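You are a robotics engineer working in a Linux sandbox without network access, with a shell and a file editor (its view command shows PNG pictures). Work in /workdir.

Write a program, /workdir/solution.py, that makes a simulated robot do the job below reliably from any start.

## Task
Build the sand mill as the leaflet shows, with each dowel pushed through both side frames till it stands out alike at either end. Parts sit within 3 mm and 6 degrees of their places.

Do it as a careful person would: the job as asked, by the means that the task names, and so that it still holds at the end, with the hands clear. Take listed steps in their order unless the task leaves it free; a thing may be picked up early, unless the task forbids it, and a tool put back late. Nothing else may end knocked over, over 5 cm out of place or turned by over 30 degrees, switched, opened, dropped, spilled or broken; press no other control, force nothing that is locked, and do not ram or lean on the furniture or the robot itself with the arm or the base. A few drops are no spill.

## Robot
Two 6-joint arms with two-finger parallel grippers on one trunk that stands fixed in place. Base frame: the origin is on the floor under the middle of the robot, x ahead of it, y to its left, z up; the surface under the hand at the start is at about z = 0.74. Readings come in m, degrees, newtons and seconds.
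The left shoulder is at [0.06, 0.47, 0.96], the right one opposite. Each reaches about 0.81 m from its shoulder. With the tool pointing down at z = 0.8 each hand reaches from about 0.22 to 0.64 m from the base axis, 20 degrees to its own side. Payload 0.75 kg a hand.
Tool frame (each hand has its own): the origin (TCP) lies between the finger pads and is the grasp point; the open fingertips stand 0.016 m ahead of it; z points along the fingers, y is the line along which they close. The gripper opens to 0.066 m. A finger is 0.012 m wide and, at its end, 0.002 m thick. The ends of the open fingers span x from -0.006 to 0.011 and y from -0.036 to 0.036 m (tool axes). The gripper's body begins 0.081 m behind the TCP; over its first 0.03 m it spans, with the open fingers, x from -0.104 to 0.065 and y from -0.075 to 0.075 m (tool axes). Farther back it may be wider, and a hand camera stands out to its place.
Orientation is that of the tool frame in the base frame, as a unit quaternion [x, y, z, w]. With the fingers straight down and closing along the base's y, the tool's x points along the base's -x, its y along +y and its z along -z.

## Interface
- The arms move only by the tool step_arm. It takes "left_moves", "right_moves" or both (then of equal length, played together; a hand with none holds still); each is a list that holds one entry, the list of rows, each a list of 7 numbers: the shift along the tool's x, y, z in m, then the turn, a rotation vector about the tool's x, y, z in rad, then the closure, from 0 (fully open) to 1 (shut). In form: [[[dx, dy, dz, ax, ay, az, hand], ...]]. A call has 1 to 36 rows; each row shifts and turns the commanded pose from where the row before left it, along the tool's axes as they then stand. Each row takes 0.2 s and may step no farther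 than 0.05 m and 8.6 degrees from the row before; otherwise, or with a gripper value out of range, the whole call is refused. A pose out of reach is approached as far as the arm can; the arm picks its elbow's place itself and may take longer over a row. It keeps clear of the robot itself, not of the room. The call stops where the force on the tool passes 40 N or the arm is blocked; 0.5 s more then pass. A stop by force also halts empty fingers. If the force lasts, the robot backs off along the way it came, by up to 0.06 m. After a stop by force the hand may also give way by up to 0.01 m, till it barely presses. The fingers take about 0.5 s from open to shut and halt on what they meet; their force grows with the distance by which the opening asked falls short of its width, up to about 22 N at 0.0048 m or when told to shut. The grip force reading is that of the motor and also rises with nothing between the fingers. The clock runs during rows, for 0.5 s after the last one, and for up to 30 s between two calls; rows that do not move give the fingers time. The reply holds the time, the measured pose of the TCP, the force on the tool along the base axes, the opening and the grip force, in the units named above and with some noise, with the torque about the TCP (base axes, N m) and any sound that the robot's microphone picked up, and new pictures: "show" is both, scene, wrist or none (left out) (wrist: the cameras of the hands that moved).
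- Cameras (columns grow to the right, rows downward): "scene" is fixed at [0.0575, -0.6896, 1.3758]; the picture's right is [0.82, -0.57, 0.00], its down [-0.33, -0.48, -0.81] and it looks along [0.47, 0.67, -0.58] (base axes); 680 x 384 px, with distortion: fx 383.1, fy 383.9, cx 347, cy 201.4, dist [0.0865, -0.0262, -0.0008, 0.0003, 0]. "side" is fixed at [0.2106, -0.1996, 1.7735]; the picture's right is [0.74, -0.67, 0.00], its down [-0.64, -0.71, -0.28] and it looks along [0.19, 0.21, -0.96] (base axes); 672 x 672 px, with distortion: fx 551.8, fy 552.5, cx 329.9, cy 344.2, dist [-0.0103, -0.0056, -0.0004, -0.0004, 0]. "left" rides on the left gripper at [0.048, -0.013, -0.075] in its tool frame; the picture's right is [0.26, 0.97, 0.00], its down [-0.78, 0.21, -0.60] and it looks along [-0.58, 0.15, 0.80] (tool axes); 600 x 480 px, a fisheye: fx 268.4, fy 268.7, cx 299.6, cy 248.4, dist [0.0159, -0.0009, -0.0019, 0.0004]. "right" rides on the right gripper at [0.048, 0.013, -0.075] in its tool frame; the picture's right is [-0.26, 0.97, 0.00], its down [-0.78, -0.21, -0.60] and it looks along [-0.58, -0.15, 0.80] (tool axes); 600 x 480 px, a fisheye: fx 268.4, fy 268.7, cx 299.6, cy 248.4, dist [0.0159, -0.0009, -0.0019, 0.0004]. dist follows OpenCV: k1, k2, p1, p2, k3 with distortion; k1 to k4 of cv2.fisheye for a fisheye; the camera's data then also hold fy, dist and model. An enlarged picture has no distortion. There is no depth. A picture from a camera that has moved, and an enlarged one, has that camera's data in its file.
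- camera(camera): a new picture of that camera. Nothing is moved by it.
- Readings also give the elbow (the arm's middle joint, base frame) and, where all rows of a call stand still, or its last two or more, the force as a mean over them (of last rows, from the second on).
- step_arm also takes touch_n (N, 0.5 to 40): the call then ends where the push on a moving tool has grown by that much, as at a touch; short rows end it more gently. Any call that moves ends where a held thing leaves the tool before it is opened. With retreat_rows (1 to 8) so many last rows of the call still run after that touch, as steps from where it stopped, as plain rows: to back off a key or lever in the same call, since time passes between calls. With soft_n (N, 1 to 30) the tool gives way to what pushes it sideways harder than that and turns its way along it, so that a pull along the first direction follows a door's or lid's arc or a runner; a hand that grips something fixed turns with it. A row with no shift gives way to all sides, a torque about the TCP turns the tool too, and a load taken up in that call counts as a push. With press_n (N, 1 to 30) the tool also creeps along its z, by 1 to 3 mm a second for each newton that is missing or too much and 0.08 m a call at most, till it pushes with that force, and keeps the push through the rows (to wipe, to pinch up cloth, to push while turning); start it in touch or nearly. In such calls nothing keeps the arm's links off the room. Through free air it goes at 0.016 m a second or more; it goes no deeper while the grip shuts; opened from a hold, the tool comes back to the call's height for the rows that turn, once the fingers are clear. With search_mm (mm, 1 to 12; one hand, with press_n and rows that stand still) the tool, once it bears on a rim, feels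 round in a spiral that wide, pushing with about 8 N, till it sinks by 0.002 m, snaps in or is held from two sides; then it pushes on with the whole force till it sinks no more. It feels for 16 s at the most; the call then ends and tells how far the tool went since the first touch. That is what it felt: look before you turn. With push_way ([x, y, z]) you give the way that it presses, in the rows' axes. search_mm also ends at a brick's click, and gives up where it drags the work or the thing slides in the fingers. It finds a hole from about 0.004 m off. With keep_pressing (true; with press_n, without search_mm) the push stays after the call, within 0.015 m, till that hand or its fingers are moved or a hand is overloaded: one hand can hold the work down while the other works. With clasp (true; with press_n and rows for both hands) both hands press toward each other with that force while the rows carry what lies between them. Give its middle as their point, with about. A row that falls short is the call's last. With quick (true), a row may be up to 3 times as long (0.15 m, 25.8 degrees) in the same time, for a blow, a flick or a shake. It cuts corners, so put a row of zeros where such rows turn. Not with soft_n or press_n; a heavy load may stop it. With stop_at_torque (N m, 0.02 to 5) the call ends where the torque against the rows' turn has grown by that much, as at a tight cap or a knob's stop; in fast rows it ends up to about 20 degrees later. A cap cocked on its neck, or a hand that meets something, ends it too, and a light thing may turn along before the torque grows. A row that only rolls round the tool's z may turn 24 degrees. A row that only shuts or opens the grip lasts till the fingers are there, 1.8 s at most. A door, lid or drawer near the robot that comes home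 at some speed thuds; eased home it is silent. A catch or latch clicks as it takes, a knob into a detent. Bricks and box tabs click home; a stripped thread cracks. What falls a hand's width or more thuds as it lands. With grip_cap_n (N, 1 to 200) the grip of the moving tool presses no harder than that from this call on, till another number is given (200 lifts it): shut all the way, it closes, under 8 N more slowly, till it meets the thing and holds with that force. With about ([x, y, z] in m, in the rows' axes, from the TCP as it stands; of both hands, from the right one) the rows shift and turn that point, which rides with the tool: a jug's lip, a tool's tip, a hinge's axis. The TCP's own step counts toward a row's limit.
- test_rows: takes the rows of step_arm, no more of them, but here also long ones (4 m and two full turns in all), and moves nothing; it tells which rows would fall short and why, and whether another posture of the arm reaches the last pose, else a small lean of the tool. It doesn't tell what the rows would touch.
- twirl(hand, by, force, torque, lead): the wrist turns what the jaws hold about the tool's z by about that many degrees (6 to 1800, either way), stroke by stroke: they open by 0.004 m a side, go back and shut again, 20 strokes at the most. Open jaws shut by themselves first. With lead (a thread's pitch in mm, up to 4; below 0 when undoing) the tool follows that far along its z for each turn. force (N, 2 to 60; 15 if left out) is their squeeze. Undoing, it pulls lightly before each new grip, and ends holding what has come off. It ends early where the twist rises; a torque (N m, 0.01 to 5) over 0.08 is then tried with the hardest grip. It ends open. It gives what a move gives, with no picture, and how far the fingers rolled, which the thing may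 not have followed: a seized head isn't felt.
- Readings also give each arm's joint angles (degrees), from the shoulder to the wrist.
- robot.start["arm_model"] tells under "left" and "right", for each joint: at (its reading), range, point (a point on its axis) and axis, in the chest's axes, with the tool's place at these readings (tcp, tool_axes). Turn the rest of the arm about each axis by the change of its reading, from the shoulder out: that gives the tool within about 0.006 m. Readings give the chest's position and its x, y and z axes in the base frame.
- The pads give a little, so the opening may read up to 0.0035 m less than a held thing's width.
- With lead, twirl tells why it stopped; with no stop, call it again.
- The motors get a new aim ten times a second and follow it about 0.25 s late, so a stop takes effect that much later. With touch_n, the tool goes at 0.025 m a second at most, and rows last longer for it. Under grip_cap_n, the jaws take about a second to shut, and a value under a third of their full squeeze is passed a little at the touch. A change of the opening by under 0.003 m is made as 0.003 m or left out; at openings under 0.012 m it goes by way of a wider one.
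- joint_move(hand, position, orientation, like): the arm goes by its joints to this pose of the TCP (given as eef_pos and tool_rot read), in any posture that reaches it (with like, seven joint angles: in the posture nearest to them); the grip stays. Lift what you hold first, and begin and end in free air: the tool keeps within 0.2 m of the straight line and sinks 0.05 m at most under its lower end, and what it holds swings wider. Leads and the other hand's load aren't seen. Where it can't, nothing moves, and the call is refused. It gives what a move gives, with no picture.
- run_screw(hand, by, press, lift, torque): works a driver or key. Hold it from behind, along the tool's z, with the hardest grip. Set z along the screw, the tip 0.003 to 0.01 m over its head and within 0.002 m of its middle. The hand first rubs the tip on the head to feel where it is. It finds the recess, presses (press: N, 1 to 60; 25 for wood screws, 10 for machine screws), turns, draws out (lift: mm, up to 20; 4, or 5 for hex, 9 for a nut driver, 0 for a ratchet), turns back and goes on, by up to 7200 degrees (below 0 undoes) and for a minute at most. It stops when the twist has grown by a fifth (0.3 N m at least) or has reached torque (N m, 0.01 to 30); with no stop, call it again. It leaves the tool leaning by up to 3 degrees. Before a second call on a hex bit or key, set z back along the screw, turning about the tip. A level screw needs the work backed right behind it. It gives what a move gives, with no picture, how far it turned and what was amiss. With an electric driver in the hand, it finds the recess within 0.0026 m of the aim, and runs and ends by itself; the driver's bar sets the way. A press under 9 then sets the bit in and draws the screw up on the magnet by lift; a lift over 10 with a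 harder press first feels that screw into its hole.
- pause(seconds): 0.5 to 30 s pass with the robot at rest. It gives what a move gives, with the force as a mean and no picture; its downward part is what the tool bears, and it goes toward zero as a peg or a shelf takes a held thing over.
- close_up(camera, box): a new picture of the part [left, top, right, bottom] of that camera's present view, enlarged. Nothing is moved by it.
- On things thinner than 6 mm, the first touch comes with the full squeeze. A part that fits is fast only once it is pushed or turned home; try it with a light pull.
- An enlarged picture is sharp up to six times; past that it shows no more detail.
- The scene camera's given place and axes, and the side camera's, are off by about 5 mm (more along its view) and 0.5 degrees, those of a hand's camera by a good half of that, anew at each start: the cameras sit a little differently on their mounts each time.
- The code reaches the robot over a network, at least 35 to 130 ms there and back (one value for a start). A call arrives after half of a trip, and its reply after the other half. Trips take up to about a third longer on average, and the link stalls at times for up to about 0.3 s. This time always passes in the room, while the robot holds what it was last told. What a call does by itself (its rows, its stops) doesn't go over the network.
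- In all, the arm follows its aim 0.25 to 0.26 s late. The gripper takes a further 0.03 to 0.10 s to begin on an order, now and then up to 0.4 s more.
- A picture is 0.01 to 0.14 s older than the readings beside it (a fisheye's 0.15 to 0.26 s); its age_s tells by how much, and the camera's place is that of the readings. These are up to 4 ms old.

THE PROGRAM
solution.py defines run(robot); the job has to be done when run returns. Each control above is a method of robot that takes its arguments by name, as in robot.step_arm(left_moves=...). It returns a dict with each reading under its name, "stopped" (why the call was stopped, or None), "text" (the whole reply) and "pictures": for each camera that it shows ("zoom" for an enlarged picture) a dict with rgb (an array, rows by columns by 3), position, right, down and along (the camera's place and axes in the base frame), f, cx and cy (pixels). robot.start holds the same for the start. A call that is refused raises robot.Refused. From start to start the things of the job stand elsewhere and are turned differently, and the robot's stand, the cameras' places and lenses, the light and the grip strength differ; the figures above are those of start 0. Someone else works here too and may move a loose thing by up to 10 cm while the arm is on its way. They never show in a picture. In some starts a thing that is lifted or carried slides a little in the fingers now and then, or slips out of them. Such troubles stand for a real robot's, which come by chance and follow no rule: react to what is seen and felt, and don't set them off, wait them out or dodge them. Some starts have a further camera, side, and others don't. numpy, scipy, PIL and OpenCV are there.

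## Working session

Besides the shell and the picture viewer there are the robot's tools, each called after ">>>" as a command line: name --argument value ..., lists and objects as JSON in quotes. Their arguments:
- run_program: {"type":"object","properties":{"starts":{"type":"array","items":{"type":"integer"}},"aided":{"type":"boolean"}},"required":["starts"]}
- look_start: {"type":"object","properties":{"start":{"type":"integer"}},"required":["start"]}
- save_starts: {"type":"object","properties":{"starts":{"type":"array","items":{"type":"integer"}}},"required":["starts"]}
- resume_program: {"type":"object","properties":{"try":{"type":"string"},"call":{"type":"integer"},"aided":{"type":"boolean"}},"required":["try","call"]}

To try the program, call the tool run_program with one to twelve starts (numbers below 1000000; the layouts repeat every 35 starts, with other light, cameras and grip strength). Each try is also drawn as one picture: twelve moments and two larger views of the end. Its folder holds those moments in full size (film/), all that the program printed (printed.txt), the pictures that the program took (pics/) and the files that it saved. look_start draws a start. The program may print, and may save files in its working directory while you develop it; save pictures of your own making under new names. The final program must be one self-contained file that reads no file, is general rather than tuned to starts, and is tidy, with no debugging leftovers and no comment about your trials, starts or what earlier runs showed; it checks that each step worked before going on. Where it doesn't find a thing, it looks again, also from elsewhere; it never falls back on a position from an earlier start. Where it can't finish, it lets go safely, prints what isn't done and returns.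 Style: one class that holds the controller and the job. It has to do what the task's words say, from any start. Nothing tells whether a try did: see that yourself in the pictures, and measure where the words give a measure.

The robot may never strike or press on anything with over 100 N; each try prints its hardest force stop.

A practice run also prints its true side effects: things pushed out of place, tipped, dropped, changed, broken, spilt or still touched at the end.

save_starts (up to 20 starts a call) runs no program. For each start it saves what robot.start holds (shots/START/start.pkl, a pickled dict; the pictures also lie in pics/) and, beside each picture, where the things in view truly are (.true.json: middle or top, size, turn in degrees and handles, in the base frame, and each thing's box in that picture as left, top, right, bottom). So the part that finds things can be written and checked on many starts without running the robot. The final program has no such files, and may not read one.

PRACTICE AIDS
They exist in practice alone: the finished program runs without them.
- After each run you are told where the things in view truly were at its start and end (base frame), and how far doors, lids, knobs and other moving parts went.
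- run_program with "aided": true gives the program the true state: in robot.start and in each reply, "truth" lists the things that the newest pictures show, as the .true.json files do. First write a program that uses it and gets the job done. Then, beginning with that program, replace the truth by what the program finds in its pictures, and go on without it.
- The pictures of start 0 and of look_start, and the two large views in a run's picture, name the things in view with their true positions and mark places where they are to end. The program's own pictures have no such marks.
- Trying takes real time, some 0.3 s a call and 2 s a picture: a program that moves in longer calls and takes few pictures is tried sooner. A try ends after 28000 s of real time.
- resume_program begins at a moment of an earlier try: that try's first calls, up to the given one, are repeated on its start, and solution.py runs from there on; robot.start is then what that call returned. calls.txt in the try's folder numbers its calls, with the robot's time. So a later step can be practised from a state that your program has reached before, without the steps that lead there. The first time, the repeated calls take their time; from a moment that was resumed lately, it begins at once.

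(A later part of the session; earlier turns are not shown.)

```bash
cd /workdir && cat src/d_holds.py src/e_core.py src/f_sight.py
```

```text
# ---------------------------------------------------------------- ways to hold the parts

ALL_ROUND = range(-165, 181, 15)
SLACK = 14


def pinches(points, closing, way, width, bite, tilts, cost=0.0, rolls=(0, 180)):
    """Holds that close along an axis on one of these points. The fingers come along the given way, or
    tilted about that axis, and their tips reach past the point by the bite."""
    axes = pose(turn=np.column_stack([np.cross(closing, way), closing, way]))
    pad = np.array([3.5, 0, 16 - bite])
    return [(shift(*point) @ axes @ about(1, tilt) @ about(2, roll) @ shift(*-pad), width, pad * MM, cost)
            for point in points for tilt in tilts for roll in rolls]


def hold_set(kind, holds, axis=None, flip=None):
    """Keeps the holds in which the hand is clear of the part. A round part has an axis; flip is an axis
    about which half a turn leaves the part as it was."""
    own = boxes_of([(SHAPES[kind], np.eye(4))])
    kept = []
    for hold in holds:
        balls = hand_balls("left", min(hold[1] + SLACK, FULL_OPENING))
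        if (box_gaps(apply(hold[0], balls[:, :3]), own) - balls[:, 3]).min() > 1.5 * MM:
            kept.append(hold)
    return dict(zip(("tool", "width", "pad", "cost"), map(np.array, zip(*kept))), axis=axis, flip=flip)


def symmetries(kind, step=10):
    holds = HOLDS[kind]
    turns = np.eye(4)[None] if holds["axis"] is None else about(holds["axis"], np.arange(0, 360, step))
    return turns if holds["flip"] is None else np.concatenate([turns, turns @ about(holds["flip"], 180)])


def wheel_holds(kind):
    return hold_set(kind, pinches([(0, 0, 22)], Y, -Z, 38, 6, [0], rolls=[0])
                    + pinches([(0, -16, 0)], X, Y, 56, 8, (0, 20, 40), 1), axis=1, flip=2)


def cup_holds(kind, height, bite):
    return hold_set(kind, pinches([(0, 0, height)], X, -Z, 54, bite, range(0, 181, 15)), axis=2)


# The dowel's first hold is the one that it is pushed in with: at its very end, the camera facing its tip.
HOLDS = {
    "base": hold_set("base", pinches([(0, 37.8, -5)], Y, -Z, 36.4, 4, range(-45, 46, 15))
                     + pinches([(-25, 37.8, -5), (25, 37.8, -5)], Y, -Z, 36.4, 4, range(-45, 46, 15), 1.5)
                     + pinches([(78.3, 0, -5)], X, -Z, 47.4, 4, range(-45, 46, 15), 1.5), flip=2),
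    "tray": hold_set("tray", pinches([(0, 0, 21)], Y, -Z, 38, 5, range(-60, 61, 15))
                     + pinches([(-32, 0, 21), (32, 0, 21)], Y, -Z, 38, 5, range(-60, 61, 30), 1)
                     + pinches([(52.7, 0, 23)], X, -Z, 2.6, 5, range(-45, 46, 15), 2)
                     + pinches([(-32, 0, 8), (32, 0, 8)], Y, Z, 38, 5, (-30, 0, 30), 1)
                     + pinches([(-32, 16, 13.5), (32, 16, 13.5)], Z, -Y, 27, 5, (-30, 0, 30), 1), flip=2),
    "frame": hold_set("frame", pinches([(-10, 0, 96)], Y, -Z, 6, 8, range(-30, 46, 15))
                      + pinches([(-42, 0, 96), (10, 0, 58)], Y, -Z, 6, 8, range(-30, 46, 15), 1)
                      + pinches([(-74, 0, 120), (74, 0, 120), (-74, 0, 60), (74, 0, 60)], Y, -Z, 6, 8, range(-90, 91, 45), 2)
                      + [hold for way in (Y, -Y) for hold in pinches([(5, 0, 51.5)], Z, way, 31, 1.5, (-20, 0, 20), 1)
                         + pinches([(74, 0, 90)], X, way, 32, 1.5, (-20, 0, 20), 2)]),
    "deck": hold_set("deck", pinches([(0, 0, 3)], Y, -Z, 54, 6, range(-45, 46, 15))
                     + pinches([(-25, 0, 3), (25, 0, 3)], Y, -Z, 54, 6, range(-45, 46, 15), 1)
                     + pinches([(-14, 22, 3), (-14, -22, 3)], Y, -Z, 10.5, 4, (-20, 0, 20), 2)
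                     + [hold for way in (Z, -Z) for hold in
                        pinches([(-28, 0, 3), (0, 0, 3), (28, 0, 3)], Y, way, 54, 1.5, (0,), 2)]),
    "dowel": hold_set("dowel", pinches([(0, -40.5, 0)], X, -Z, 10, 6.5, [57], rolls=[0])
                      + pinches([(0, 12, 0)], X, -Z, 10, 5, range(-30, 31, 15), 0.3)
                      + pinches([(0, 40, 0)], X, -Z, 10, 5, range(-30, 31, 15), 0.6)
                      + pinches([(0, 25, 0)], X, -Z, 10, 3, range(-30, 31, 15), 1), axis=1, flip=2),
    "yellow": wheel_holds("yellow"), "red": wheel_holds("red"),
    "hopper": cup_holds("hopper", 36, 6), "sieve": cup_holds("sieve", 14, 4)}


# ---------------------------------------------------------------- the controller and the job

MODEL_ERROR = spread(0.15, 0.12)
CLEARANCE, LIFT = 22 * MM, 30 * MM


class Setback(Exception):
    """A step didn't go as planned."""


class SandMill:
    def __init__(self, robot):
        self.robot = robot
        self.dice = np.random.default_rng(0)
        self.parent, self.local, self.block, self.kind = {}, {}, {}, {}
        self.cover = np.zeros((0, 0))
        self.q, self.opening, self.offsets = {}, {}, {}
        self.aim, self.closure, self.resting = {}, {}, {}
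        self.shoulder, self.table_tone, self.lens = {}, {}, {}
        start = robot.start
        for hand in HANDS:
            picture = start["pictures"][hand]
            axes = Rotation.from_matrix(np.array([picture[k] for k in ("right", "down", "along")]).T).as_matrix()
            shoulder = np.add(start["chest position"], start["arm_model"][hand]["point"][1])
            self.shoulder[hand], self.offsets[hand], self.lens[hand] = shoulder, np.zeros(6), picture
            self.add(hand + " stand", None, pose(shoulder), spread(4, 0.4))
            self.add(hand + " arm", hand + " stand", np.eye(4), np.diag(([0.5, 0.5, 0.5, 2, 1.5, 2] * np.array(DEG)) ** 2))
            self.add(hand, hand + " arm", np.eye(4), spread(0.35, 0.1))
            self.q[hand] = self.posture(start, hand)
            mount = inv(pose(shoulder) @ forward(self.q[hand])) @ pose(picture["position"], axes)
            self.add(hand + " camera", hand, mount, spread((2.5, 2.5, 3.5), 0.35))
            self.aim[hand], self.closure[hand], self.resting[hand] = None, 0.0, True
        self.take(start)

    # ------------------------------------------------------------ what is known
    # Stands, arms, hands, cameras and parts form a tree of poses. Each has six numbers in the filter:
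    # a small motion in its own axes or, for an arm, the errors of its six joints.

    def add(self, name, parent, T, doubt, kind=None):
        if name not in self.block:
            self.block[name] = slice(len(self.cover), len(self.cover) + 6)
            self.cover = np.pad(self.cover, (0, 6))
        block = self.block[name]
        self.cover[block], self.cover[:, block] = 0, 0
        self.cover[block, block] = doubt
        self.parent[name], self.local[name] = parent, T
        if kind:
            self.kind[name] = kind

    def place(self, name):
        return np.eye(4) if name is None else self.place(self.parent[name]) @ self.local[name]

    def rates(self, name, seen_from=None):
        """How the pose of one thing, seen from another, changes with the numbers in the filter."""
        if name is None:
            return np.zeros((6, len(self.cover)))
        rates = adjoint(inv(self.local[name])) @ self.rates(self.parent[name])
        rates[:, self.block[name]] = jacobian(self.q[name[:-4]]) if name.endswith(" arm") else np.eye(6)
        if seen_from:
            rates -= adjoint(inv(self.place(name)) @ self.place(seen_from)) @ self.rates(seen_from)
        return rates

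    def doubt(self, name, seen_from=None):
        rates = self.rates(name, seen_from)
        return rates @ self.cover @ rates.T

    def loosen(self, name, doubt):
        self.cover[self.block[name], self.block[name]] += doubt

    def learn(self, rates, matrix, vector):
        """Takes in a measurement, given as an information matrix and vector."""
        across = self.cover @ rates.T
        gain = across @ np.linalg.inv(np.eye(len(rates)) + matrix @ rates @ across)
        self.cover = self.cover - gain @ matrix @ across.T
        self.cover = (self.cover + self.cover.T) / 2
        change = gain @ vector
        for name, block in self.block.items():
            if name.endswith(" arm"):
                self.offsets[name[:-4]] += change[block]
                self.local[name] = forward(self.q[name[:-4]] + self.offsets[name[:-4]])
            else:
                self.local[name] = self.local[name] @ exp(change[block])

    def attach(self, name, parent):
        """From now on the part moves with that parent."""
        change = np.eye(len(self.cover))
        change[self.block[name]] = self.rates(name, parent)
        self.local[name], self.parent[name] = inv(self.place(parent)) @ self.place(name), parent
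        self.cover = change @ self.cover @ change.T

    def held(self, hand):
        return next((name for name in self.kind if self.parent[name] == hand), None)

    def carried_by(self, name, carrier):
        return name is not None and (name == carrier or self.carried_by(self.parent[name], carrier))

    def posture(self, reply, hand):
        """The joint angles, made finer with the reading of the tool's pose."""
        q = np.delete(reply[hand + "_joint angles"], 2) * JOINT_SIGNS[hand] * DEG
        read = pose(reply[hand + "_eef_pos"] - self.shoulder[hand],
                    Rotation.from_quat(reply[hand + "_tool_rot"]).as_matrix())
        rates = jacobian(q)
        weighted = rates.T @ np.linalg.inv(spread(0.1, 0.04))
        return q + np.linalg.solve(weighted @ rates + np.eye(6) / (0.035 * DEG) ** 2,
                                   weighted @ log(inv(forward(q)) @ read))

    def take(self, reply):
        """Takes in the readings. What is left of an arm's error fades as the arm moves on."""
        self.reply = reply
        for hand in HANDS:
            q, block = self.posture(reply, hand), self.block[hand]
            keep = np.exp(-np.abs(q - self.q[hand]).sum() / 0.8)
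            self.cover[block] *= keep
            self.cover[:, block] *= keep
            self.loosen(hand, (1 - keep ** 2) * spread(0.35, 0.1) + spread(0.05, 0.015))
            self.local[hand] = exp(keep * log(self.local[hand]))
            self.local[hand + " arm"] = forward(q + self.offsets[hand])
            self.q[hand], self.opening[hand] = q, reply[hand + "_opening"] / MM

    def joints(self, hand, T):
        """The joint readings at which the tool truly has that pose."""
        return backward(inv(self.place(hand + " stand")) @ T @ inv(self.local[hand])) - self.offsets[hand]

    def tool(self, hand, q):
        return self.place(hand + " stand") @ forward(q + self.offsets[hand]) @ self.local[hand]

    # ------------------------------------------------------------ moving the arms

    def anchor(self, hand):
        """Sets the commanded pose anew where it isn't known, at the place where the arm is."""
        aim = aims_for(self.q[hand], 0)
        self.take(self.robot.joint_move(hand=hand, position=(aim[:3, 3] + self.shoulder[hand]).tolist(),
                                        orientation=Rotation.from_matrix(aim[:3, :3]).as_quat().tolist()))
        self.aim[hand], self.resting[hand] = aim, True

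    def send(self, aims):
        """Plays poses for one or both hands. An arm that has none is asked to stay where it is."""
        count = max(len(poses) for poses in aims.values())
        moves = {}
        for hand in HANDS:
            if hand not in aims and self.resting[hand]:
                continue
            if self.aim[hand] is None:
                self.anchor(hand)
            poses = aims[hand] if hand in aims else aims_for(self.q[hand][None], 0)
            poses = np.concatenate([self.aim[hand][None], poses, np.repeat(poses[-1:], count - len(poses), 0)])
            moves[hand + "_moves"] = [np.c_[log(inv(poses[:-1]) @ poses[1:]), [self.closure[hand]] * count].tolist()]
            self.aim[hand], self.resting[hand] = poses[-1], hand not in aims
        self.take(self.robot.step_arm(**moves))
        if self.reply["stopped"]:
            self.aim = dict.fromkeys(HANDS)
            self.resting = dict.fromkeys(HANDS, True)
            raise Setback(f"the arm stopped: {self.reply['stopped']}")

    def follow(self, hand, path, speed=1.0, free=True):
        """Runs from the present posture along a path of postures, starting and ending softly.
        Where the tool comes to rest in free air tells how far off the commanded pose is."""
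        path = np.vstack([self.q[hand], path])
        lengths = pace(path, speed)
        if lengths[-1] > 30:
            path = resample(path, lengths, np.linspace(0, lengths[-1], 81))
            self.follow(hand, path[1:41], speed, free)
            return self.follow(hand, path[41:], speed, free)
        ramp = 1 + int(np.ceil(min(2.5, np.sqrt(lengths[-1]))))
        rate = np.convolve(np.ones(int(np.ceil(lengths[-1] + 1e-6))), np.ones(ramp))
        rows = resample(path, lengths, np.r_[0, np.cumsum(rate)] / rate.sum() * lengths[-1])
        way = np.clip(np.diff(rows, axis=0) * (rate.sum() / rate)[:, None] / (0.08 * DEG), -1, 1)
        self.send({hand: aims_for(rows[1:], way)[[*range(len(way)), -1]]})
        miss = log(inv(forward(path[-1])) @ forward(self.q[hand]))
        if free and (norm(miss[:3]) > 8 * MM or norm(miss[3:]) > 3 * DEG):
            self.aim[hand] = None
            raise Setback(f"the {hand} arm fell short")
        if free:
            limit = np.repeat([2 * MM, 0.4 * DEG], 3)
            self.aim[hand] = self.aim[hand] @ exp(0.4 * np.clip(miss, -limit, limit))

    def line(self, hand, T, speed=1.0, free=True):
        path = self.joints(hand, straight(self.place(hand), T, 12))
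        if not np.isfinite(path).all() or np.abs(np.diff(path, axis=0)).max() > 25 * DEG:
            raise Setback("a straight move leads out of reach")
        self.follow(hand, path[1:], speed, free)

    def trim(self, hand, T, mm=1.2, speed=0.3):
        """A short move through free air, repeated while the tool comes to rest farther off than that."""
        for _ in range(4):
            self.line(hand, T, speed)
            if norm((self.place(hand) - T)[:3, 3]) < mm * MM:
                break

    def set_opening(self, hand, opening, rows=2):
        """Stands still with the fingers that many millimetres apart (None: as they are)."""
        if opening is not None:
            self.closure[hand] = float(np.clip(1 - opening / FULL_OPENING, 0, 1))
        self.send({hand: np.repeat(aims_for(self.q[hand][None], 0), rows, 0)})
        self.resting[hand] = True

    def press(self, hand, force):
        """Leans on what the tool touches with that force (base axes), and eases off again."""
        q = self.q[hand]
        lean = COMPLIANCE * (jacobian(q)[:3].T @ (force @ self.place(hand)[:3, :3]))
        share = np.array([0.2, 0.4, 0.6, 0.8, 1, 1, 1])[:, None]
        self.send({hand: aims_for(q + share * lean, np.clip(lean / (0.3 * DEG), -1, 1))})
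        self.set_opening(hand, None)

    # ------------------------------------------------------------ looking

    def arm_shapes(self, hand):
        """The fingers, the palm and the links of an arm, each with its pose."""
        stand = self.place(hand + " stand")
        turns, elbow = chain(self.q[hand] + self.offsets[hand])[:2]
        return hand_shapes(hand, self.place(hand), self.opening[hand]) + [
            (LINK, stand @ pose(elbow, turns[2])), (LINK, stand @ pose(turn=turns[1]))]

    def screens(self, hand, camera, but=()):
        """All that may hide something from a hand's camera at that pose."""
        back, own = inv(camera), self.local[hand + " camera"]
        bodies = [(FINGERS[s]["solids"], inv(own) @ shift(y=s * self.opening[hand] / 2), 2 * MM) for s in (1, -1)]
        bodies += [(form["solids"], back @ T, 2 * MM) for form, T in self.arm_shapes(OTHER[hand])]
        return bodies + [(SHAPES[kind]["solids"], back @ self.place(name), 0.3 * MM)
                         for name, kind in self.kind.items() if name not in but]

    def develop(self, hand, picture):
        tone = tones(picture["rgb"])
        if hand not in self.table_tone:
            self.table_tone[hand] = table_tone(picture, tone, self.place(hand + " camera"))
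        exposure = np.float32([0, 0, 0 if picture.get("model") == "fisheye" else 0.2])
        return dict(picture, hand=hand, tone=tone - self.table_tone[hand] + exposure)

    def slip(self, name, mm, degrees):
        """The spread of a held part's motion between the pads, in its own axes."""
        change = adjoint(inv(self.local[name]) @ shift(3.5, 0, 11))
        return change @ spread(mm * np.array([1, 0.2, 1]), degrees * np.array([0.3, 1, 0.3])) @ change.T

    def jolt(self, name):
        """The spread of a part's pose after a slip or a knock."""
        if self.parent[name] in HANDS:
            return self.slip(name, 7, 10)
        if self.parent[name] is not None:
            return spread(2, 2)
        change = adjoint(pose(turn=self.place(name)[:3, :3].T))
        return change @ spread((6, 6, 0.3), (0.2, 0.2, 5)) @ change.T

    def match(self, picture, name):
        """Measures a part in a picture just taken. True if it is there, False if not, None if out of sight."""
        camera, form = picture["hand"] + " camera", SHAPES[self.kind[name]]
        guess, doubt = inv(self.place(camera)) @ self.place(name), self.doubt(name, camera) + MODEL_ERROR
        screens = self.screens(picture["hand"], self.place(camera), but=[name])
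        found = self.last_fit = fit(picture, form, guess, doubt, screens)
        if found is None:
            return None
        if found["share"] < 0.6 or found["surprise"] > 25:
            wider = [fit(picture, form, guess, doubt + self.jolt(name), screens, seed) for seed in range(3)]
            wider = max(filter(None, wider), key=lambda f: f["share"] - f["surprise"] / 100, default=None)
            needed = max(0.55, found["share"] + (0.12 if found["surprise"] < 25 else -0.03))
            if wider and wider["share"] > needed and wider["surprise"] < 20:
                found = self.last_fit = dict(wider, wide=True)
                self.loosen(name, self.jolt(name))
        if found["share"] < 0.4 or found["surprise"] > 25:
            return False
        blur = np.linalg.inv(np.eye(6) + found["matrix"] @ MODEL_ERROR)
        vector = found["vector"] + found["matrix"] @ log(inv(guess) @ found["pose"])
        self.learn(self.rates(name, camera), blur @ found["matrix"], blur @ vector)
        return True

    def look(self, hand, *names, close=False):
        """Measures parts with a hand's camera, and tells for each what match does."""
        whole = self.develop(hand, self.robot.camera(camera=hand)["pictures"][hand])
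        seen = [self.match(whole, name) for name in names]
        for name, there in zip(names, seen):
            box = self.frame_around(whole, name) if close and there else None
            if box:
                self.match(self.develop(hand, self.robot.close_up(camera=hand, box=box)["pictures"]["zoom"]), name)
        return seen

    def frame_around(self, picture, name):
        """The box to enlarge for a part; None if it is large enough as it is."""
        points = apply(inv(self.place(picture["hand"] + " camera")) @ self.place(name), SHAPES[self.kind[name]]["points"])
        pixels = project(picture, points[in_view(picture, points)])
        if len(pixels) < 4 or np.ptp(pixels, axis=0).max() > 260:
            return None
        half = max(np.ptp(pixels, axis=0).max() / 2 + 12, 60)
        middle = np.clip((pixels.min(0) + pixels.max(0)) / 2, half, np.array(picture["rgb"].shape[1::-1]) - half - 1)
        return [int(v) for v in (*(middle - half), *(middle + half))]

    def insight(self, hand, tool, name):
        """How much a picture from that pose of the tool would tell about a part."""
        camera = tool @ self.local[hand + " camera"]
        seen = marks(self.lens[hand], SHAPES[self.kind[name]], inv(camera) @ self.place(name),
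                     self.screens(hand, camera, but=[name]), 200)
        if seen is None:
            return 0.0
        matrix = seen["rate"].T @ seen["rate"] / max(1, len(seen["rate"]) / 40)
        return 0.5 * np.linalg.slogdet(np.eye(6) + spread(1, 1) @ np.linalg.solve(np.eye(6) + matrix @ MODEL_ERROR, matrix))[1]

    def viewpoints(self, hand, focus, names, keep_clear=()):
        """Postures from which a hand's camera shows these parts well, the best first."""
        count = 1500
        azimuth, tilt, roll, distance = self.dice.uniform((-180, 10, -180, 180), (180, 85, 180, 280), (count, 4)).T
        eye = self.local[hand + " camera"][:3, 3] / MM
        tools = pose(focus) @ pointing(azimuth, tilt, roll) @ shift(0.15 * distance - eye[0], -eye[1], -distance - eye[2])
        q = self.joints(hand, tools)
        cost = strain(q) + 0.3 * np.abs(q - self.q[hand]).max(1)
        some = np.argsort(cost)[:min(300, np.isfinite(cost).sum())]
        some = some[self.gaps(hand, q[some], self.obstacles(hand, more=keep_clear)) > CLEARANCE][:40]
        gain = [sum(self.insight(hand, tools[k], name) for name in names) for k in some]
        return q[some[np.argsort(cost[some] - gain)]]
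```

```bash
cd /workdir && cat src/g_plan.py src/h_handle.py src/i_job.py
```

```text
    # ------------------------------------------------------------ finding room

    def obstacles(self, hand=None, but=(), more=()):
        """Boxes around all that stands on the table and, for a hand, around the other arm and its load."""
        shapes = [(FURNITURE, np.eye(4)), *more] + (self.arm_shapes(OTHER[hand]) if hand else [])
        return boxes_of(shapes + [(SHAPES[kind], self.place(name)) for name, kind in self.kind.items() if name not in but
                                  and (self.parent[name] not in HANDS or self.parent[name] == OTHER.get(hand))])

    def gaps(self, hand, q, boxes, opening=None):
        """For each posture, how near the arm comes to the boxes: as it is now, or empty and opened so far."""
        balls, load = hand_balls(hand, self.opening[hand] if opening is None else opening), self.held(hand)
        if load and opening is None:
            points = apply(self.local[load], SHAPES[self.kind[load]]["points"])
            balls = np.vstack([balls, np.c_[points, np.zeros(len(points))]])
        _, elbow, wrist, T = chain(q + self.offsets[hand])
        forearm = elbow[..., None, :] + np.linspace(0, 0.85, 6)[:, None] * (wrist - elbow)[..., None, :]
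        points = apply(self.place(hand + " stand"), np.concatenate([apply(T, balls[:, :3]), forearm], -2))
        return (box_gaps(points, boxes) - np.r_[balls[:, 3], [0.04] * 6]).min(-1)

    def route(self, hand, goal):
        """Postures to go by, so that the arm keeps its distance all the way; None if none are found."""
        boxes, ends = self.obstacles(hand), np.array([self.q[hand], goal])
        tools, room = self.tool(hand, ends), self.gaps(hand, ends, boxes)
        near = [shift(z=up) @ tools @ shift(z=-back) for up, back in ((40, 0), (90, 0), (150, 0), (0, 50), (50, 70))]
        mixed = ends[0] + self.dice.choice([0, 0.5, 1], (60, 1)) * (ends[1] - ends[0])
        mixed[:, 1] -= self.dice.uniform(5, 50, 60) * DEG
        mixed[15:] += self.dice.normal(0, 1, (45, 6)) * [20, 5, 15, 15, 15, 30] * DEG
        nodes = np.vstack([self.joints(hand, np.concatenate(near)), mixed, self.parked(hand)])
        nodes = nodes[np.isfinite(strain(nodes))]
        nodes = np.vstack([ends, nodes[self.gaps(hand, nodes, boxes) > min(CLEARANCE, room.min() + 8 * MM)]])
        costs = (np.abs(nodes - nodes[:, None]) * [3, 3, 2, 1, 1, 1]).max(-1) + 0.5
        checked = set()
        for _ in range(300):
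            lengths, before = dijkstra(costs, indices=1, return_predecessors=True)
            if np.isinf(lengths[0]):
                break
            stops = [0]
            while stops[-1] != 1:
                stops.append(before[stops[-1]])
            for a, b in zip(stops, stops[1:]):
                if (a, b) not in checked:
                    path = between(nodes[a], nodes[b], int(costs[a, b] * 12))
                    apart = norm((self.tool(hand, path)[:, None] - tools)[..., :3, :] @ [0.05, 0.05, 0.05, 1])
                    if (self.gaps(hand, path, boxes) < (room - 2 * MM + 0.15 * apart).min(1).clip(max=CLEARANCE)).any():
                        costs[a, b] = costs[b, a] = np.inf
                        break
                    checked.add((a, b))
            else:
                return nodes[stops[1:]]
        return None

    def parked(self, hand):
        return np.array([15 * SIDE[hand], -45, 115, 0, 75, 0]) * DEG

    def efforts(self, hand, tools, widths, extra, boxes, away):
        """The cost of working at each tool pose: with open fingers from behind, and laden along `away`."""
        backs = tools @ shift(z=-np.array([0, 20, 60]).reshape((3,) + (1,) * (tools.ndim - 2)))
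        q = self.joints(hand, np.concatenate([backs, (pose(backing(tools, away)) @ tools)[None]]))
        cost = strain(q).mean(0) + extra + 0.6 * (1 + tools[..., 2, 2])
        cost[~(np.abs(q - q[0]).max((0, -1)) < 40 * DEG) | (backs[2, ..., 2, 3] < TABLE_TOP + 0.02)] = np.inf
        cost[cost > np.sort(cost, None)[:1500][-1]] = np.inf
        widths = np.broadcast_to(widths, cost.shape)
        for width in np.unique(widths[np.isfinite(cost)]):
            some = np.isfinite(cost) & (widths == width)
            gap = self.gaps(hand, q[:3, some], boxes, min(width + SLACK, FULL_OPENING)).min(0)
            cost[some] += np.where(gap > 0.5 * MM, 2 * np.maximum(1 - gap / (6 * MM), 0) ** 2, np.inf)
        return cost

    def worth(self, name, targets, away, hands=HANDS, extra=0):
        """For each hand and hold, the cost of putting the part at the best of these targets."""
        kind = self.kind[name]
        holds, boxes = HOLDS[kind], self.obstacles(but=[name])
        tools = targets[:, None, None] @ symmetries(kind)[:, None] @ holds["tool"]
        extra = np.reshape(extra, (-1, 1, 1)) + holds["cost"]
        return {hand: self.efforts(hand, tools, holds["width"], extra + (0 if hand in hands else np.inf), boxes, away)
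                .min((0, 1)) for hand in HANDS}

    def passes(self, kind, giver, tool, width, value):
        """The cost of each hold (symmetry by hold) for the hand that takes over from one at that tool pose."""
        holds, boxes = HOLDS[kind], boxes_of(hand_shapes(giver, tool, width + SLACK))
        tools = symmetries(kind, 15)[:, None] @ holds["tool"]
        cost = np.zeros(tools.shape[:2]) + value + holds["cost"]
        for j in np.flatnonzero(np.isfinite(value)):
            balls = hand_balls(OTHER[giver], min(holds["width"][j] + SLACK, FULL_OPENING))
            gap = (box_gaps(apply(tools[:, j], balls[:, :3]), boxes) - balls[:, 3]).min(-1)
            cost[:, j] += np.where(gap > 12 * MM, 4 + 2 * np.maximum(1 - gap / 0.05, 0), np.inf)
        return cost

    def with_passes(self, kind, value, rounds):
        """The worth of each hold if the part may be passed from hand to hand first."""
        holds = HOLDS[kind]
        for _ in range(rounds):
            value = {hand: np.minimum(value[hand], [self.passes(kind, hand, tool, width, value[OTHER[hand]]).min()
                                                    for tool, width in zip(holds["tool"], holds["width"])])
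                     for hand in HANDS}
        return value

    def best_grasp(self, name, value, hands):
        """The cost, the hand, the hold and the tool's pose (in the part's axes), and how far that is askew."""
        kind = self.kind[name]
        holds, boxes = HOLDS[kind], self.obstacles()
        best = (np.inf, None, None, None, None)
        for skew in range(0, 37, 6):
            if best[0] < skew / 3 + min(value[hand].min() for hand in hands):
                break
            reaches = holds["width"] / 2 * np.sin(skew * DEG) < 16.5 - holds["pad"][:, 2] / MM
            penalty = np.where(reaches, skew / 3, np.inf)
            askew = pose(holds["pad"]) @ about(0, sorted({skew, -skew}))[:, None] @ pose(-holds["pad"])
            grasps = (symmetries(kind)[:, None] @ holds["tool"])[:, None] @ askew
            for hand in hands:
                cost = self.efforts(hand, self.place(name) @ grasps, holds["width"], value[hand] + penalty, boxes, LIFT * Z)
                i, k, j = np.unravel_index(cost.argmin(), cost.shape)
                if cost[i, k, j] < best[0]:
                    best = (cost[i, k, j], hand, j, grasps[i, k, j], askew[k, j])
        return best

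    # ------------------------------------------------------------ handling parts

    def go(self, hand, goal, make_way=True):
        """Moves an arm through free air to a posture. The other arm steps aside if it has to."""
        stops = self.route(hand, goal)
        if stops is None and make_way:
            self.go(OTHER[hand], self.parked(OTHER[hand]), False)
            stops = self.route(hand, goal)
        if stops is None:
            raise Setback(f"the {hand} arm finds no way")
        for stop in stops:
            self.follow(hand, between(self.q[hand], stop, 16)[1:])

    def clear_for(self, hand, tools, opening):
        """Parks the other arm if it is near these poses of the tool."""
        other = OTHER[hand]
        if self.gaps(hand, self.joints(hand, tools), boxes_of(self.arm_shapes(other)), opening).min() < 1.5 * CLEARANCE:
            self.go(other, self.parked(other))

    def watch(self, hand, focus, names, keep_clear=()):
        """Brings an empty hand to where it sees these parts well."""
        if self.closure[hand]:
            self.set_opening(hand, FULL_OPENING)
        for q in self.viewpoints(hand, focus, names, keep_clear)[:4]:
            if self.route(hand, q) is not None:
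                return self.go(hand, q)
        raise Setback(f"the {hand} hand finds no view of the {names[0]}")

    def grip(self, hand, name, hold, grasp, askew=np.eye(4)):
        """Goes to a part, looking at it on the way in, and shuts the fingers on it."""
        width = HOLDS[self.kind[name]]["width"][hold]
        opening = min(width + SLACK, FULL_OPENING)
        back = self.joints(hand, self.place(name) @ grasp @ shift(z=-60))
        wide = self.gaps(hand, back, self.obstacles(hand), FULL_OPENING) > 8 * MM
        self.set_opening(hand, FULL_OPENING if wide else opening)
        self.go(hand, back, self.parent[name] not in HANDS)
        if not self.look(hand, name, close=True)[0]:
            raise Setback(f"the {name} isn't where it was")
        self.set_opening(hand, opening)
        self.line(hand, self.place(name) @ grasp @ shift(z=-20), 0.5)
        if self.look(hand, name)[0] is False:
            raise Setback(f"the {name} isn't where it was")
        self.trim(hand, self.place(name) @ grasp, 1.5)
        self.set_opening(hand, 0, 4)
        if not width - 5 < self.opening[hand] < width + 3:
            raise Setback(f"the fingers missed the {name}")
        self.attach(name, hand)
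        square = grasp @ inv(askew)
        self.local[name] = exp(log(self.local[name] @ square) * [1, 0, 1, 0, 1, 0]) @ inv(square)
        self.loosen(name, spread(1, 1.5))

    def check_hold(self, hand, mm=1.0, degrees=1.5):
        """Measures anew how the part lies in the fingers."""
        name = self.held(hand)
        self.loosen(name, self.slip(name, mm, degrees))
        if self.look(hand, name)[0] is False:
            raise Setback(f"the {name} has slipped")

    def pick(self, hand, name, hold, grasp, askew):
        self.clear_for(hand, self.place(name) @ grasp @ shift(z=[0, -60]), FULL_OPENING)
        self.grip(hand, name, hold, grasp, askew)
        height = self.place(name)[2, 3] + LIFT
        for _ in range(2):
            if self.place(name)[2, 3] < height - 7 * MM:
                self.line(hand, pose((height - self.place(name)[2, 3]) * Z) @ self.place(hand), 0.2, False)
                self.check_hold(hand, 2, 3)

    def let_go(self, hand, parent, back=50, steady=None):
        """Opens the fingers and draws them back. Loose between them, a part is first steadied at that pose."""
        name, width = self.held(hand), self.opening[hand] + 1
        tool = None if steady is None else self.bring(hand, steady)
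        self.attach(name, parent)
        if steady is not None:
            self.set_opening(hand, width + 3.5)
            self.trim(hand, pose(2 * MM * Z) @ tool, 1.0, 0.1)
            self.local[name] = inv(self.place(parent)) @ steady
        self.set_opening(hand, width + SLACK, 3)
        self.line(hand, self.place(hand) @ shift(z=-back), 0.4)
        self.loosen(name, spread(0.7, 1))

    def hand_over(self, giver, hold, value):
        """Passes a part to the other hand, in the air before the robot. Gives that hand's hold."""
        name, taker = self.held(giver), OTHER[giver]
        holds = HOLDS[self.kind[name]]
        cost = self.passes(self.kind[name], giver, inv(self.local[name]), holds["width"][hold], value[taker])
        best = np.argsort(cost, None)[:min(24, np.isfinite(cost).sum())]
        turns, takes = np.unravel_index(best, cost.shape)
        grasps = symmetries(self.kind[name], 15)[turns] @ holds["tool"][takes]
        places = pose(self.dice.uniform((0.3, -0.08, 0.98), (0.45, 0.08, 1.1), (1500, 3)),
                      Rotation.random(1500, self.dice).as_matrix())
        giving = self.joints(giver, places @ inv(self.local[name]) @ shift(z=[[0], [-50]]))
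        places, giving = (v[..., np.isfinite(strain(giving)).all(0), :, :] for v in (places, giving[..., None]))
        giving = giving[..., 0]
        taking = self.joints(taker, places[:, None] @ grasps @ shift(z=[[[0]], [[-60]]]))
        total = (strain(giving).mean(0) + 0.3 * np.abs(giving[0] - self.q[giver]).max(1))[:, None] + strain(taking).mean(0)
        total += cost.ravel()[best] + 0.2 * np.nan_to_num(np.abs(taking[0] - self.parked(taker)).max(-1))
        total += np.where(np.abs(taking[0] - taking[1]).max(-1) < 30 * DEG, 0, np.inf)
        for k, g in zip(*np.unravel_index(np.argsort(total, None)[:min(40, np.isfinite(total).sum())], total.shape)):
            if (self.gaps(giver, giving[:, k], self.obstacles(but=[name])).min() > CLEARANCE
                    and self.gaps(taker, taking[:, k, g], self.obstacles(but=[name]), FULL_OPENING).min() > CLEARANCE):
                break
        else:
            raise Setback(f"the {name} can't be passed on")
        self.clear_for(giver, self.tool(giver, giving[:, k]), None)
        self.go(giver, giving[0, k])
        self.check_hold(giver)
        self.grip(taker, name, takes[g], grasps[g])
        self.set_opening(giver, self.opening[giver] + SLACK + 1, 3)
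        self.line(giver, self.place(giver) @ shift(z=-50), 0.4)
        self.check_hold(taker, 2, 4)
        return takes[g]

    def fetch(self, name, value):
        """Gets a part into a hand in one of the holds that are worth most. Gives the hand."""
        kind = self.kind[name]
        ahead = self.with_passes(kind, value, 2)
        cost, hand, hold, grasp, askew = self.best_grasp(name, ahead, HANDS)
        if np.isinf(cost):
            raise Setback(f"the {name} is out of reach")
        self.pick(hand, name, hold, grasp, askew)
        for rounds in (1, 0):
            if value[hand][hold] > ahead[hand][hold]:
                ahead = self.with_passes(kind, value, rounds)
                hand, hold = OTHER[hand], self.hand_over(hand, hold, ahead)
        return hand

    # ------------------------------------------------------------ the job

    def across_frames(self, x, z):
        """The pose midway between the frames at a place of their outline, its y leading through both."""
        a, b = (apply(self.place(name), np.array([x, 0, z]) * MM) for name in self.frames)
        base = self.place("base")[:3, :3]
        y = unit(a - b) * np.sign((a - b) @ base[:, 1])
        ahead = unit(np.cross(y, base[:, 2]))
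        return pose((a + b) / 2, np.column_stack([ahead, y, np.cross(ahead, y)]))

    def turn_costs(self, hand, goal, away):
        """The turns that leave the held part as it is, and how hard it is to set it in each."""
        name = self.held(hand)
        turns = symmetries(self.kind[name], 5)
        cost = self.efforts(hand, goal @ turns @ inv(self.local[name]), self.opening[hand] + 1, 0,
                            self.obstacles(but=[name]), away)
        if np.isinf(cost.min()):
            raise Setback(f"the {name} lies badly in the fingers")
        order = np.argsort(cost)[:np.isfinite(cost).sum()]
        return turns[order], cost[order]

    def offset(self, name, goal, way):
        """How far the part's leading end is beside its line into the goal, and how far it has to go."""
        points = SHAPES[self.kind[name]]["points"]
        ahead = points @ goal[:3, :3].T @ way
        points = points[ahead > ahead.max() - 13 * MM]
        rest = apply(goal, points) - apply(self.place(name), points)
        return norm(rest - np.outer(rest @ way, way)).max() / MM, (rest @ way).max() / MM

    def bring(self, hand, goal):
        """The pose of the tool at which the held part is at the goal."""
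        return goal @ inv(self.local[self.held(hand)])

    def jostled(self, mm=0.7):
        """Allows for the mill having given way to a touch."""
        self.loosen("base", spread((mm, mm, 0.05), (0.03, 0.03, 0.4 * mm)))
        for name in self.frames:
            if self.parent[name] == "base":
                self.loosen(name, spread(0.1, (0.4 * mm, 0.05, 0.05)))

    def line_up(self, hand, goal, way, distance, mates):
        """Brings the held part in line with the goal, that many millimetres before it, as both cameras see it."""
        name = self.held(hand)
        for _ in range(3):
            self.line(hand, self.bring(hand, pose(-distance * MM * way) @ goal()), 0.3)
            self.loosen(name, self.slip(name, 0.5, 0.5))
            before = self.offset(name, goal(), way)[0]
            if not any([self.look(eye, *mates, name)[-1] for eye in (OTHER[hand], hand)]):
                raise Setback(f"the {name} has slipped")
            say('   lined up',before,self.offset(name, goal(), way))
            if self.offset(name, goal(), way)[0] < 2:
                return

    def creep(self, hand, goal, way, mouth, end=0):
        """Moves the held part in along its way till it has `end` millimetres to go; False if it is stopped.
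        Around the mouth, where it has so many to go, it advances in small steps and only while in line."""
        name, stalls, waits = self.held(hand), 0, 0
        aside, left = self.offset(name, goal(), way)
        while left > end + 1.2 and stalls < 3:
            inside = left < mouth - 5
            wait = left > mouth - 1 and aside > 1.1 and waits < 6
            to_go = max(left, mouth + 2) if wait else max(end, left - (20 if inside else 3) - 2 * stalls, min(left - 3, mouth + 3))
            self.line(hand, self.bring(hand, pose(-to_go * MM * way) @ goal()), 0.12, to_go > mouth - 2)
            before, (aside, left) = left, self.offset(name, goal(), way)
            waits, stalls = waits + wait, 0 if wait or before - left > 1 else stalls + 1
            say('   creep %.1f -> %.1f aside %.1f'%(to_go,left,aside),self.reply[hand+'_ft_force'])
        return left < end + 3

    def seat(self, name, target, depth, mates, parent, force=4):
        """Sets a part straight down into its place, which it enters by that many millimetres."""
        away = (depth + 20) * MM * Z
        hand = self.fetch(name, self.worth(name, target()[None], away))
        turn = self.turn_costs(hand, target(), away)[0][0]
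        tools = self.bring(hand, shift(z=[0, depth + 20]) @ target() @ turn)
        self.clear_for(hand, tools, None)
        self.go(hand, self.joints(hand, tools[1]))
        self.check_hold(hand)
        self.watch(OTHER[hand], apply(target(), SHAPES[self.kind[name]]["points"].mean(0) / 2), [name, *mates],
                   hand_shapes(hand, tools[0], self.opening[hand] + SLACK))
        self.look(OTHER[hand], *mates, name, close=True)
        for _ in range(3):
            self.line_up(hand, lambda: target() @ turn, -Z, depth + 6, mates)
            if self.creep(hand, lambda: target() @ turn, -Z, depth):
                self.press(hand, -force * Z)
            self.jostled()
            self.loosen(name, self.slip(name, 2, 1.5))
            for eye in (hand, OTHER[hand]):
                self.look(eye, *mates, name)
            if self.offset(name, target() @ turn, -Z)[1] < 3:
                break
            self.line(hand, shift(z=8) @ self.place(hand), 0.15, False)
        else:
            raise Setback(f"the {name} didn't go in")
        self.let_go(hand, parent, steady=target() @ turn if name in self.frames else None)
        self.jostled()
        self.look(OTHER[hand], *mates, name, close=True)
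        status(self)

    def first_hold(self, name, target, away, hands):
        value = self.worth(name, target[None], away, hands)
        return {hand: np.where(np.arange(len(value[hand])) == 0, value[hand], np.inf) for hand in HANDS}

    def axle(self, wheel, dowel, hole, holder):
        """Holds a wheel between the frames and pushes a dowel through all three."""
        def target():
            return self.across_frames(*HOLES[hole])

        pusher, along = OTHER[holder], 0.11 * target()[:3, 1]
        self.fetch(dowel, self.first_hold(dowel, target(), along, [pusher]))
        self.fetch(wheel, self.first_hold(wheel, target(), 0.06 * Z, [holder]))
        rolls, roll_costs = self.turn_costs(pusher, target(), along)
        pushing = self.joints(pusher, self.bring(pusher, target() @ rolls @ shift(y=-30)))
        best = (np.inf,)
        for turn, cost in zip(*self.turn_costs(holder, target(), 0.06 * Z)):
            shapes = [s for tool in self.bring(holder, shift(z=[0, 40]) @ target() @ turn) for s in hand_shapes(holder, tool, 52)]
            gap = self.gaps(pusher, pushing, boxes_of(shapes), 11)
            total = cost + roll_costs + 3 * np.maximum(1 - gap / 0.04, 0) ** 2
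            if total.min() < best[0]:
                best = (total.min(), turn, rolls[total.argmin()], gap[total.argmin()])
        _, turn, roll, gap = best
        say('   pair',best[0],gap)
        self.go(pusher, self.joints(pusher, self.bring(pusher, target() @ roll @ shift(y=-110))))
        self.check_hold(pusher)
        self.go(holder, self.joints(holder, self.bring(holder, shift(z=60) @ target() @ turn)))
        self.check_hold(holder)
        self.look(holder, "base", *self.frames)
        way = (target() @ roll)[:3, 1]
        self.line_up(holder, lambda: target() @ turn, -Z, 46, self.frames)
        if not self.creep(holder, lambda: target() @ turn, -Z, 40):
            raise Setback(f"the {wheel} wheel didn't go in")
        self.line(pusher, self.bring(pusher, target() @ roll @ shift(y=-84)), 0.3)
        self.line_up(holder, lambda: target() @ turn, way, 0, self.frames)
        self.trim(holder, self.bring(holder, target() @ turn), 0.8)
        self.line_up(pusher, lambda: target() @ roll, way, 81, self.frames)
        if not self.creep(pusher, lambda: target() @ roll, way, 76, 30):
            raise Setback(f"the {dowel} didn't go in")
        self.let_go(holder, "base", 70)
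        self.jostled()
        self.look(holder, "base", *self.frames)
        self.look(pusher, "base", *self.frames)
        status(self)
        self.creep(pusher, lambda: target() @ roll, way, 26)
        self.let_go(pusher, "base")
        self.jostled()
        self.loosen(dowel, spread((0.3, 3, 0.3), 0.5))
        self.loosen(wheel, spread(1, (1, 15, 1)))
        for eye in HANDS:
            self.look(eye, "base", *self.frames, dowel, wheel)
        status(self)

    def pin(self, dowel, hole):
        """Pushes a dowel through the tabs above the deck."""
        def target():
            return self.across_frames(*HOLES[hole])

        along = 0.11 * target()[:3, 1]
        hand = self.fetch(dowel, self.first_hold(dowel, target(), along, HANDS))
        roll = self.turn_costs(hand, target(), along)[0][0]
        tools = self.bring(hand, target() @ roll @ shift(y=[0, -50, -100]))
        self.clear_for(hand, tools, None)
        self.go(hand, self.joints(hand, tools[2]))
        self.check_hold(hand)
        self.watch(OTHER[hand], apply(target() @ roll, -0.03 * Y), [dowel, "deck", *self.frames],
                   [s for tool in tools for s in hand_shapes(hand, tool, 24)])
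        self.look(OTHER[hand], "deck", *self.frames, dowel, close=True)
        way = (target() @ roll)[:3, 1]
        self.line_up(hand, lambda: target() @ roll, way, 81, ["deck", *self.frames])
        self.creep(hand, lambda: target() @ roll, way, 76, 30)
        self.creep(hand, lambda: target() @ roll, way, 26)
        self.let_go(hand, "base")
        self.jostled()
        self.loosen(dowel, spread((0.3, 3, 0.3), 0.5))
        for eye in HANDS:
            self.look(eye, "deck", *self.frames, dowel)
        status(self)
```

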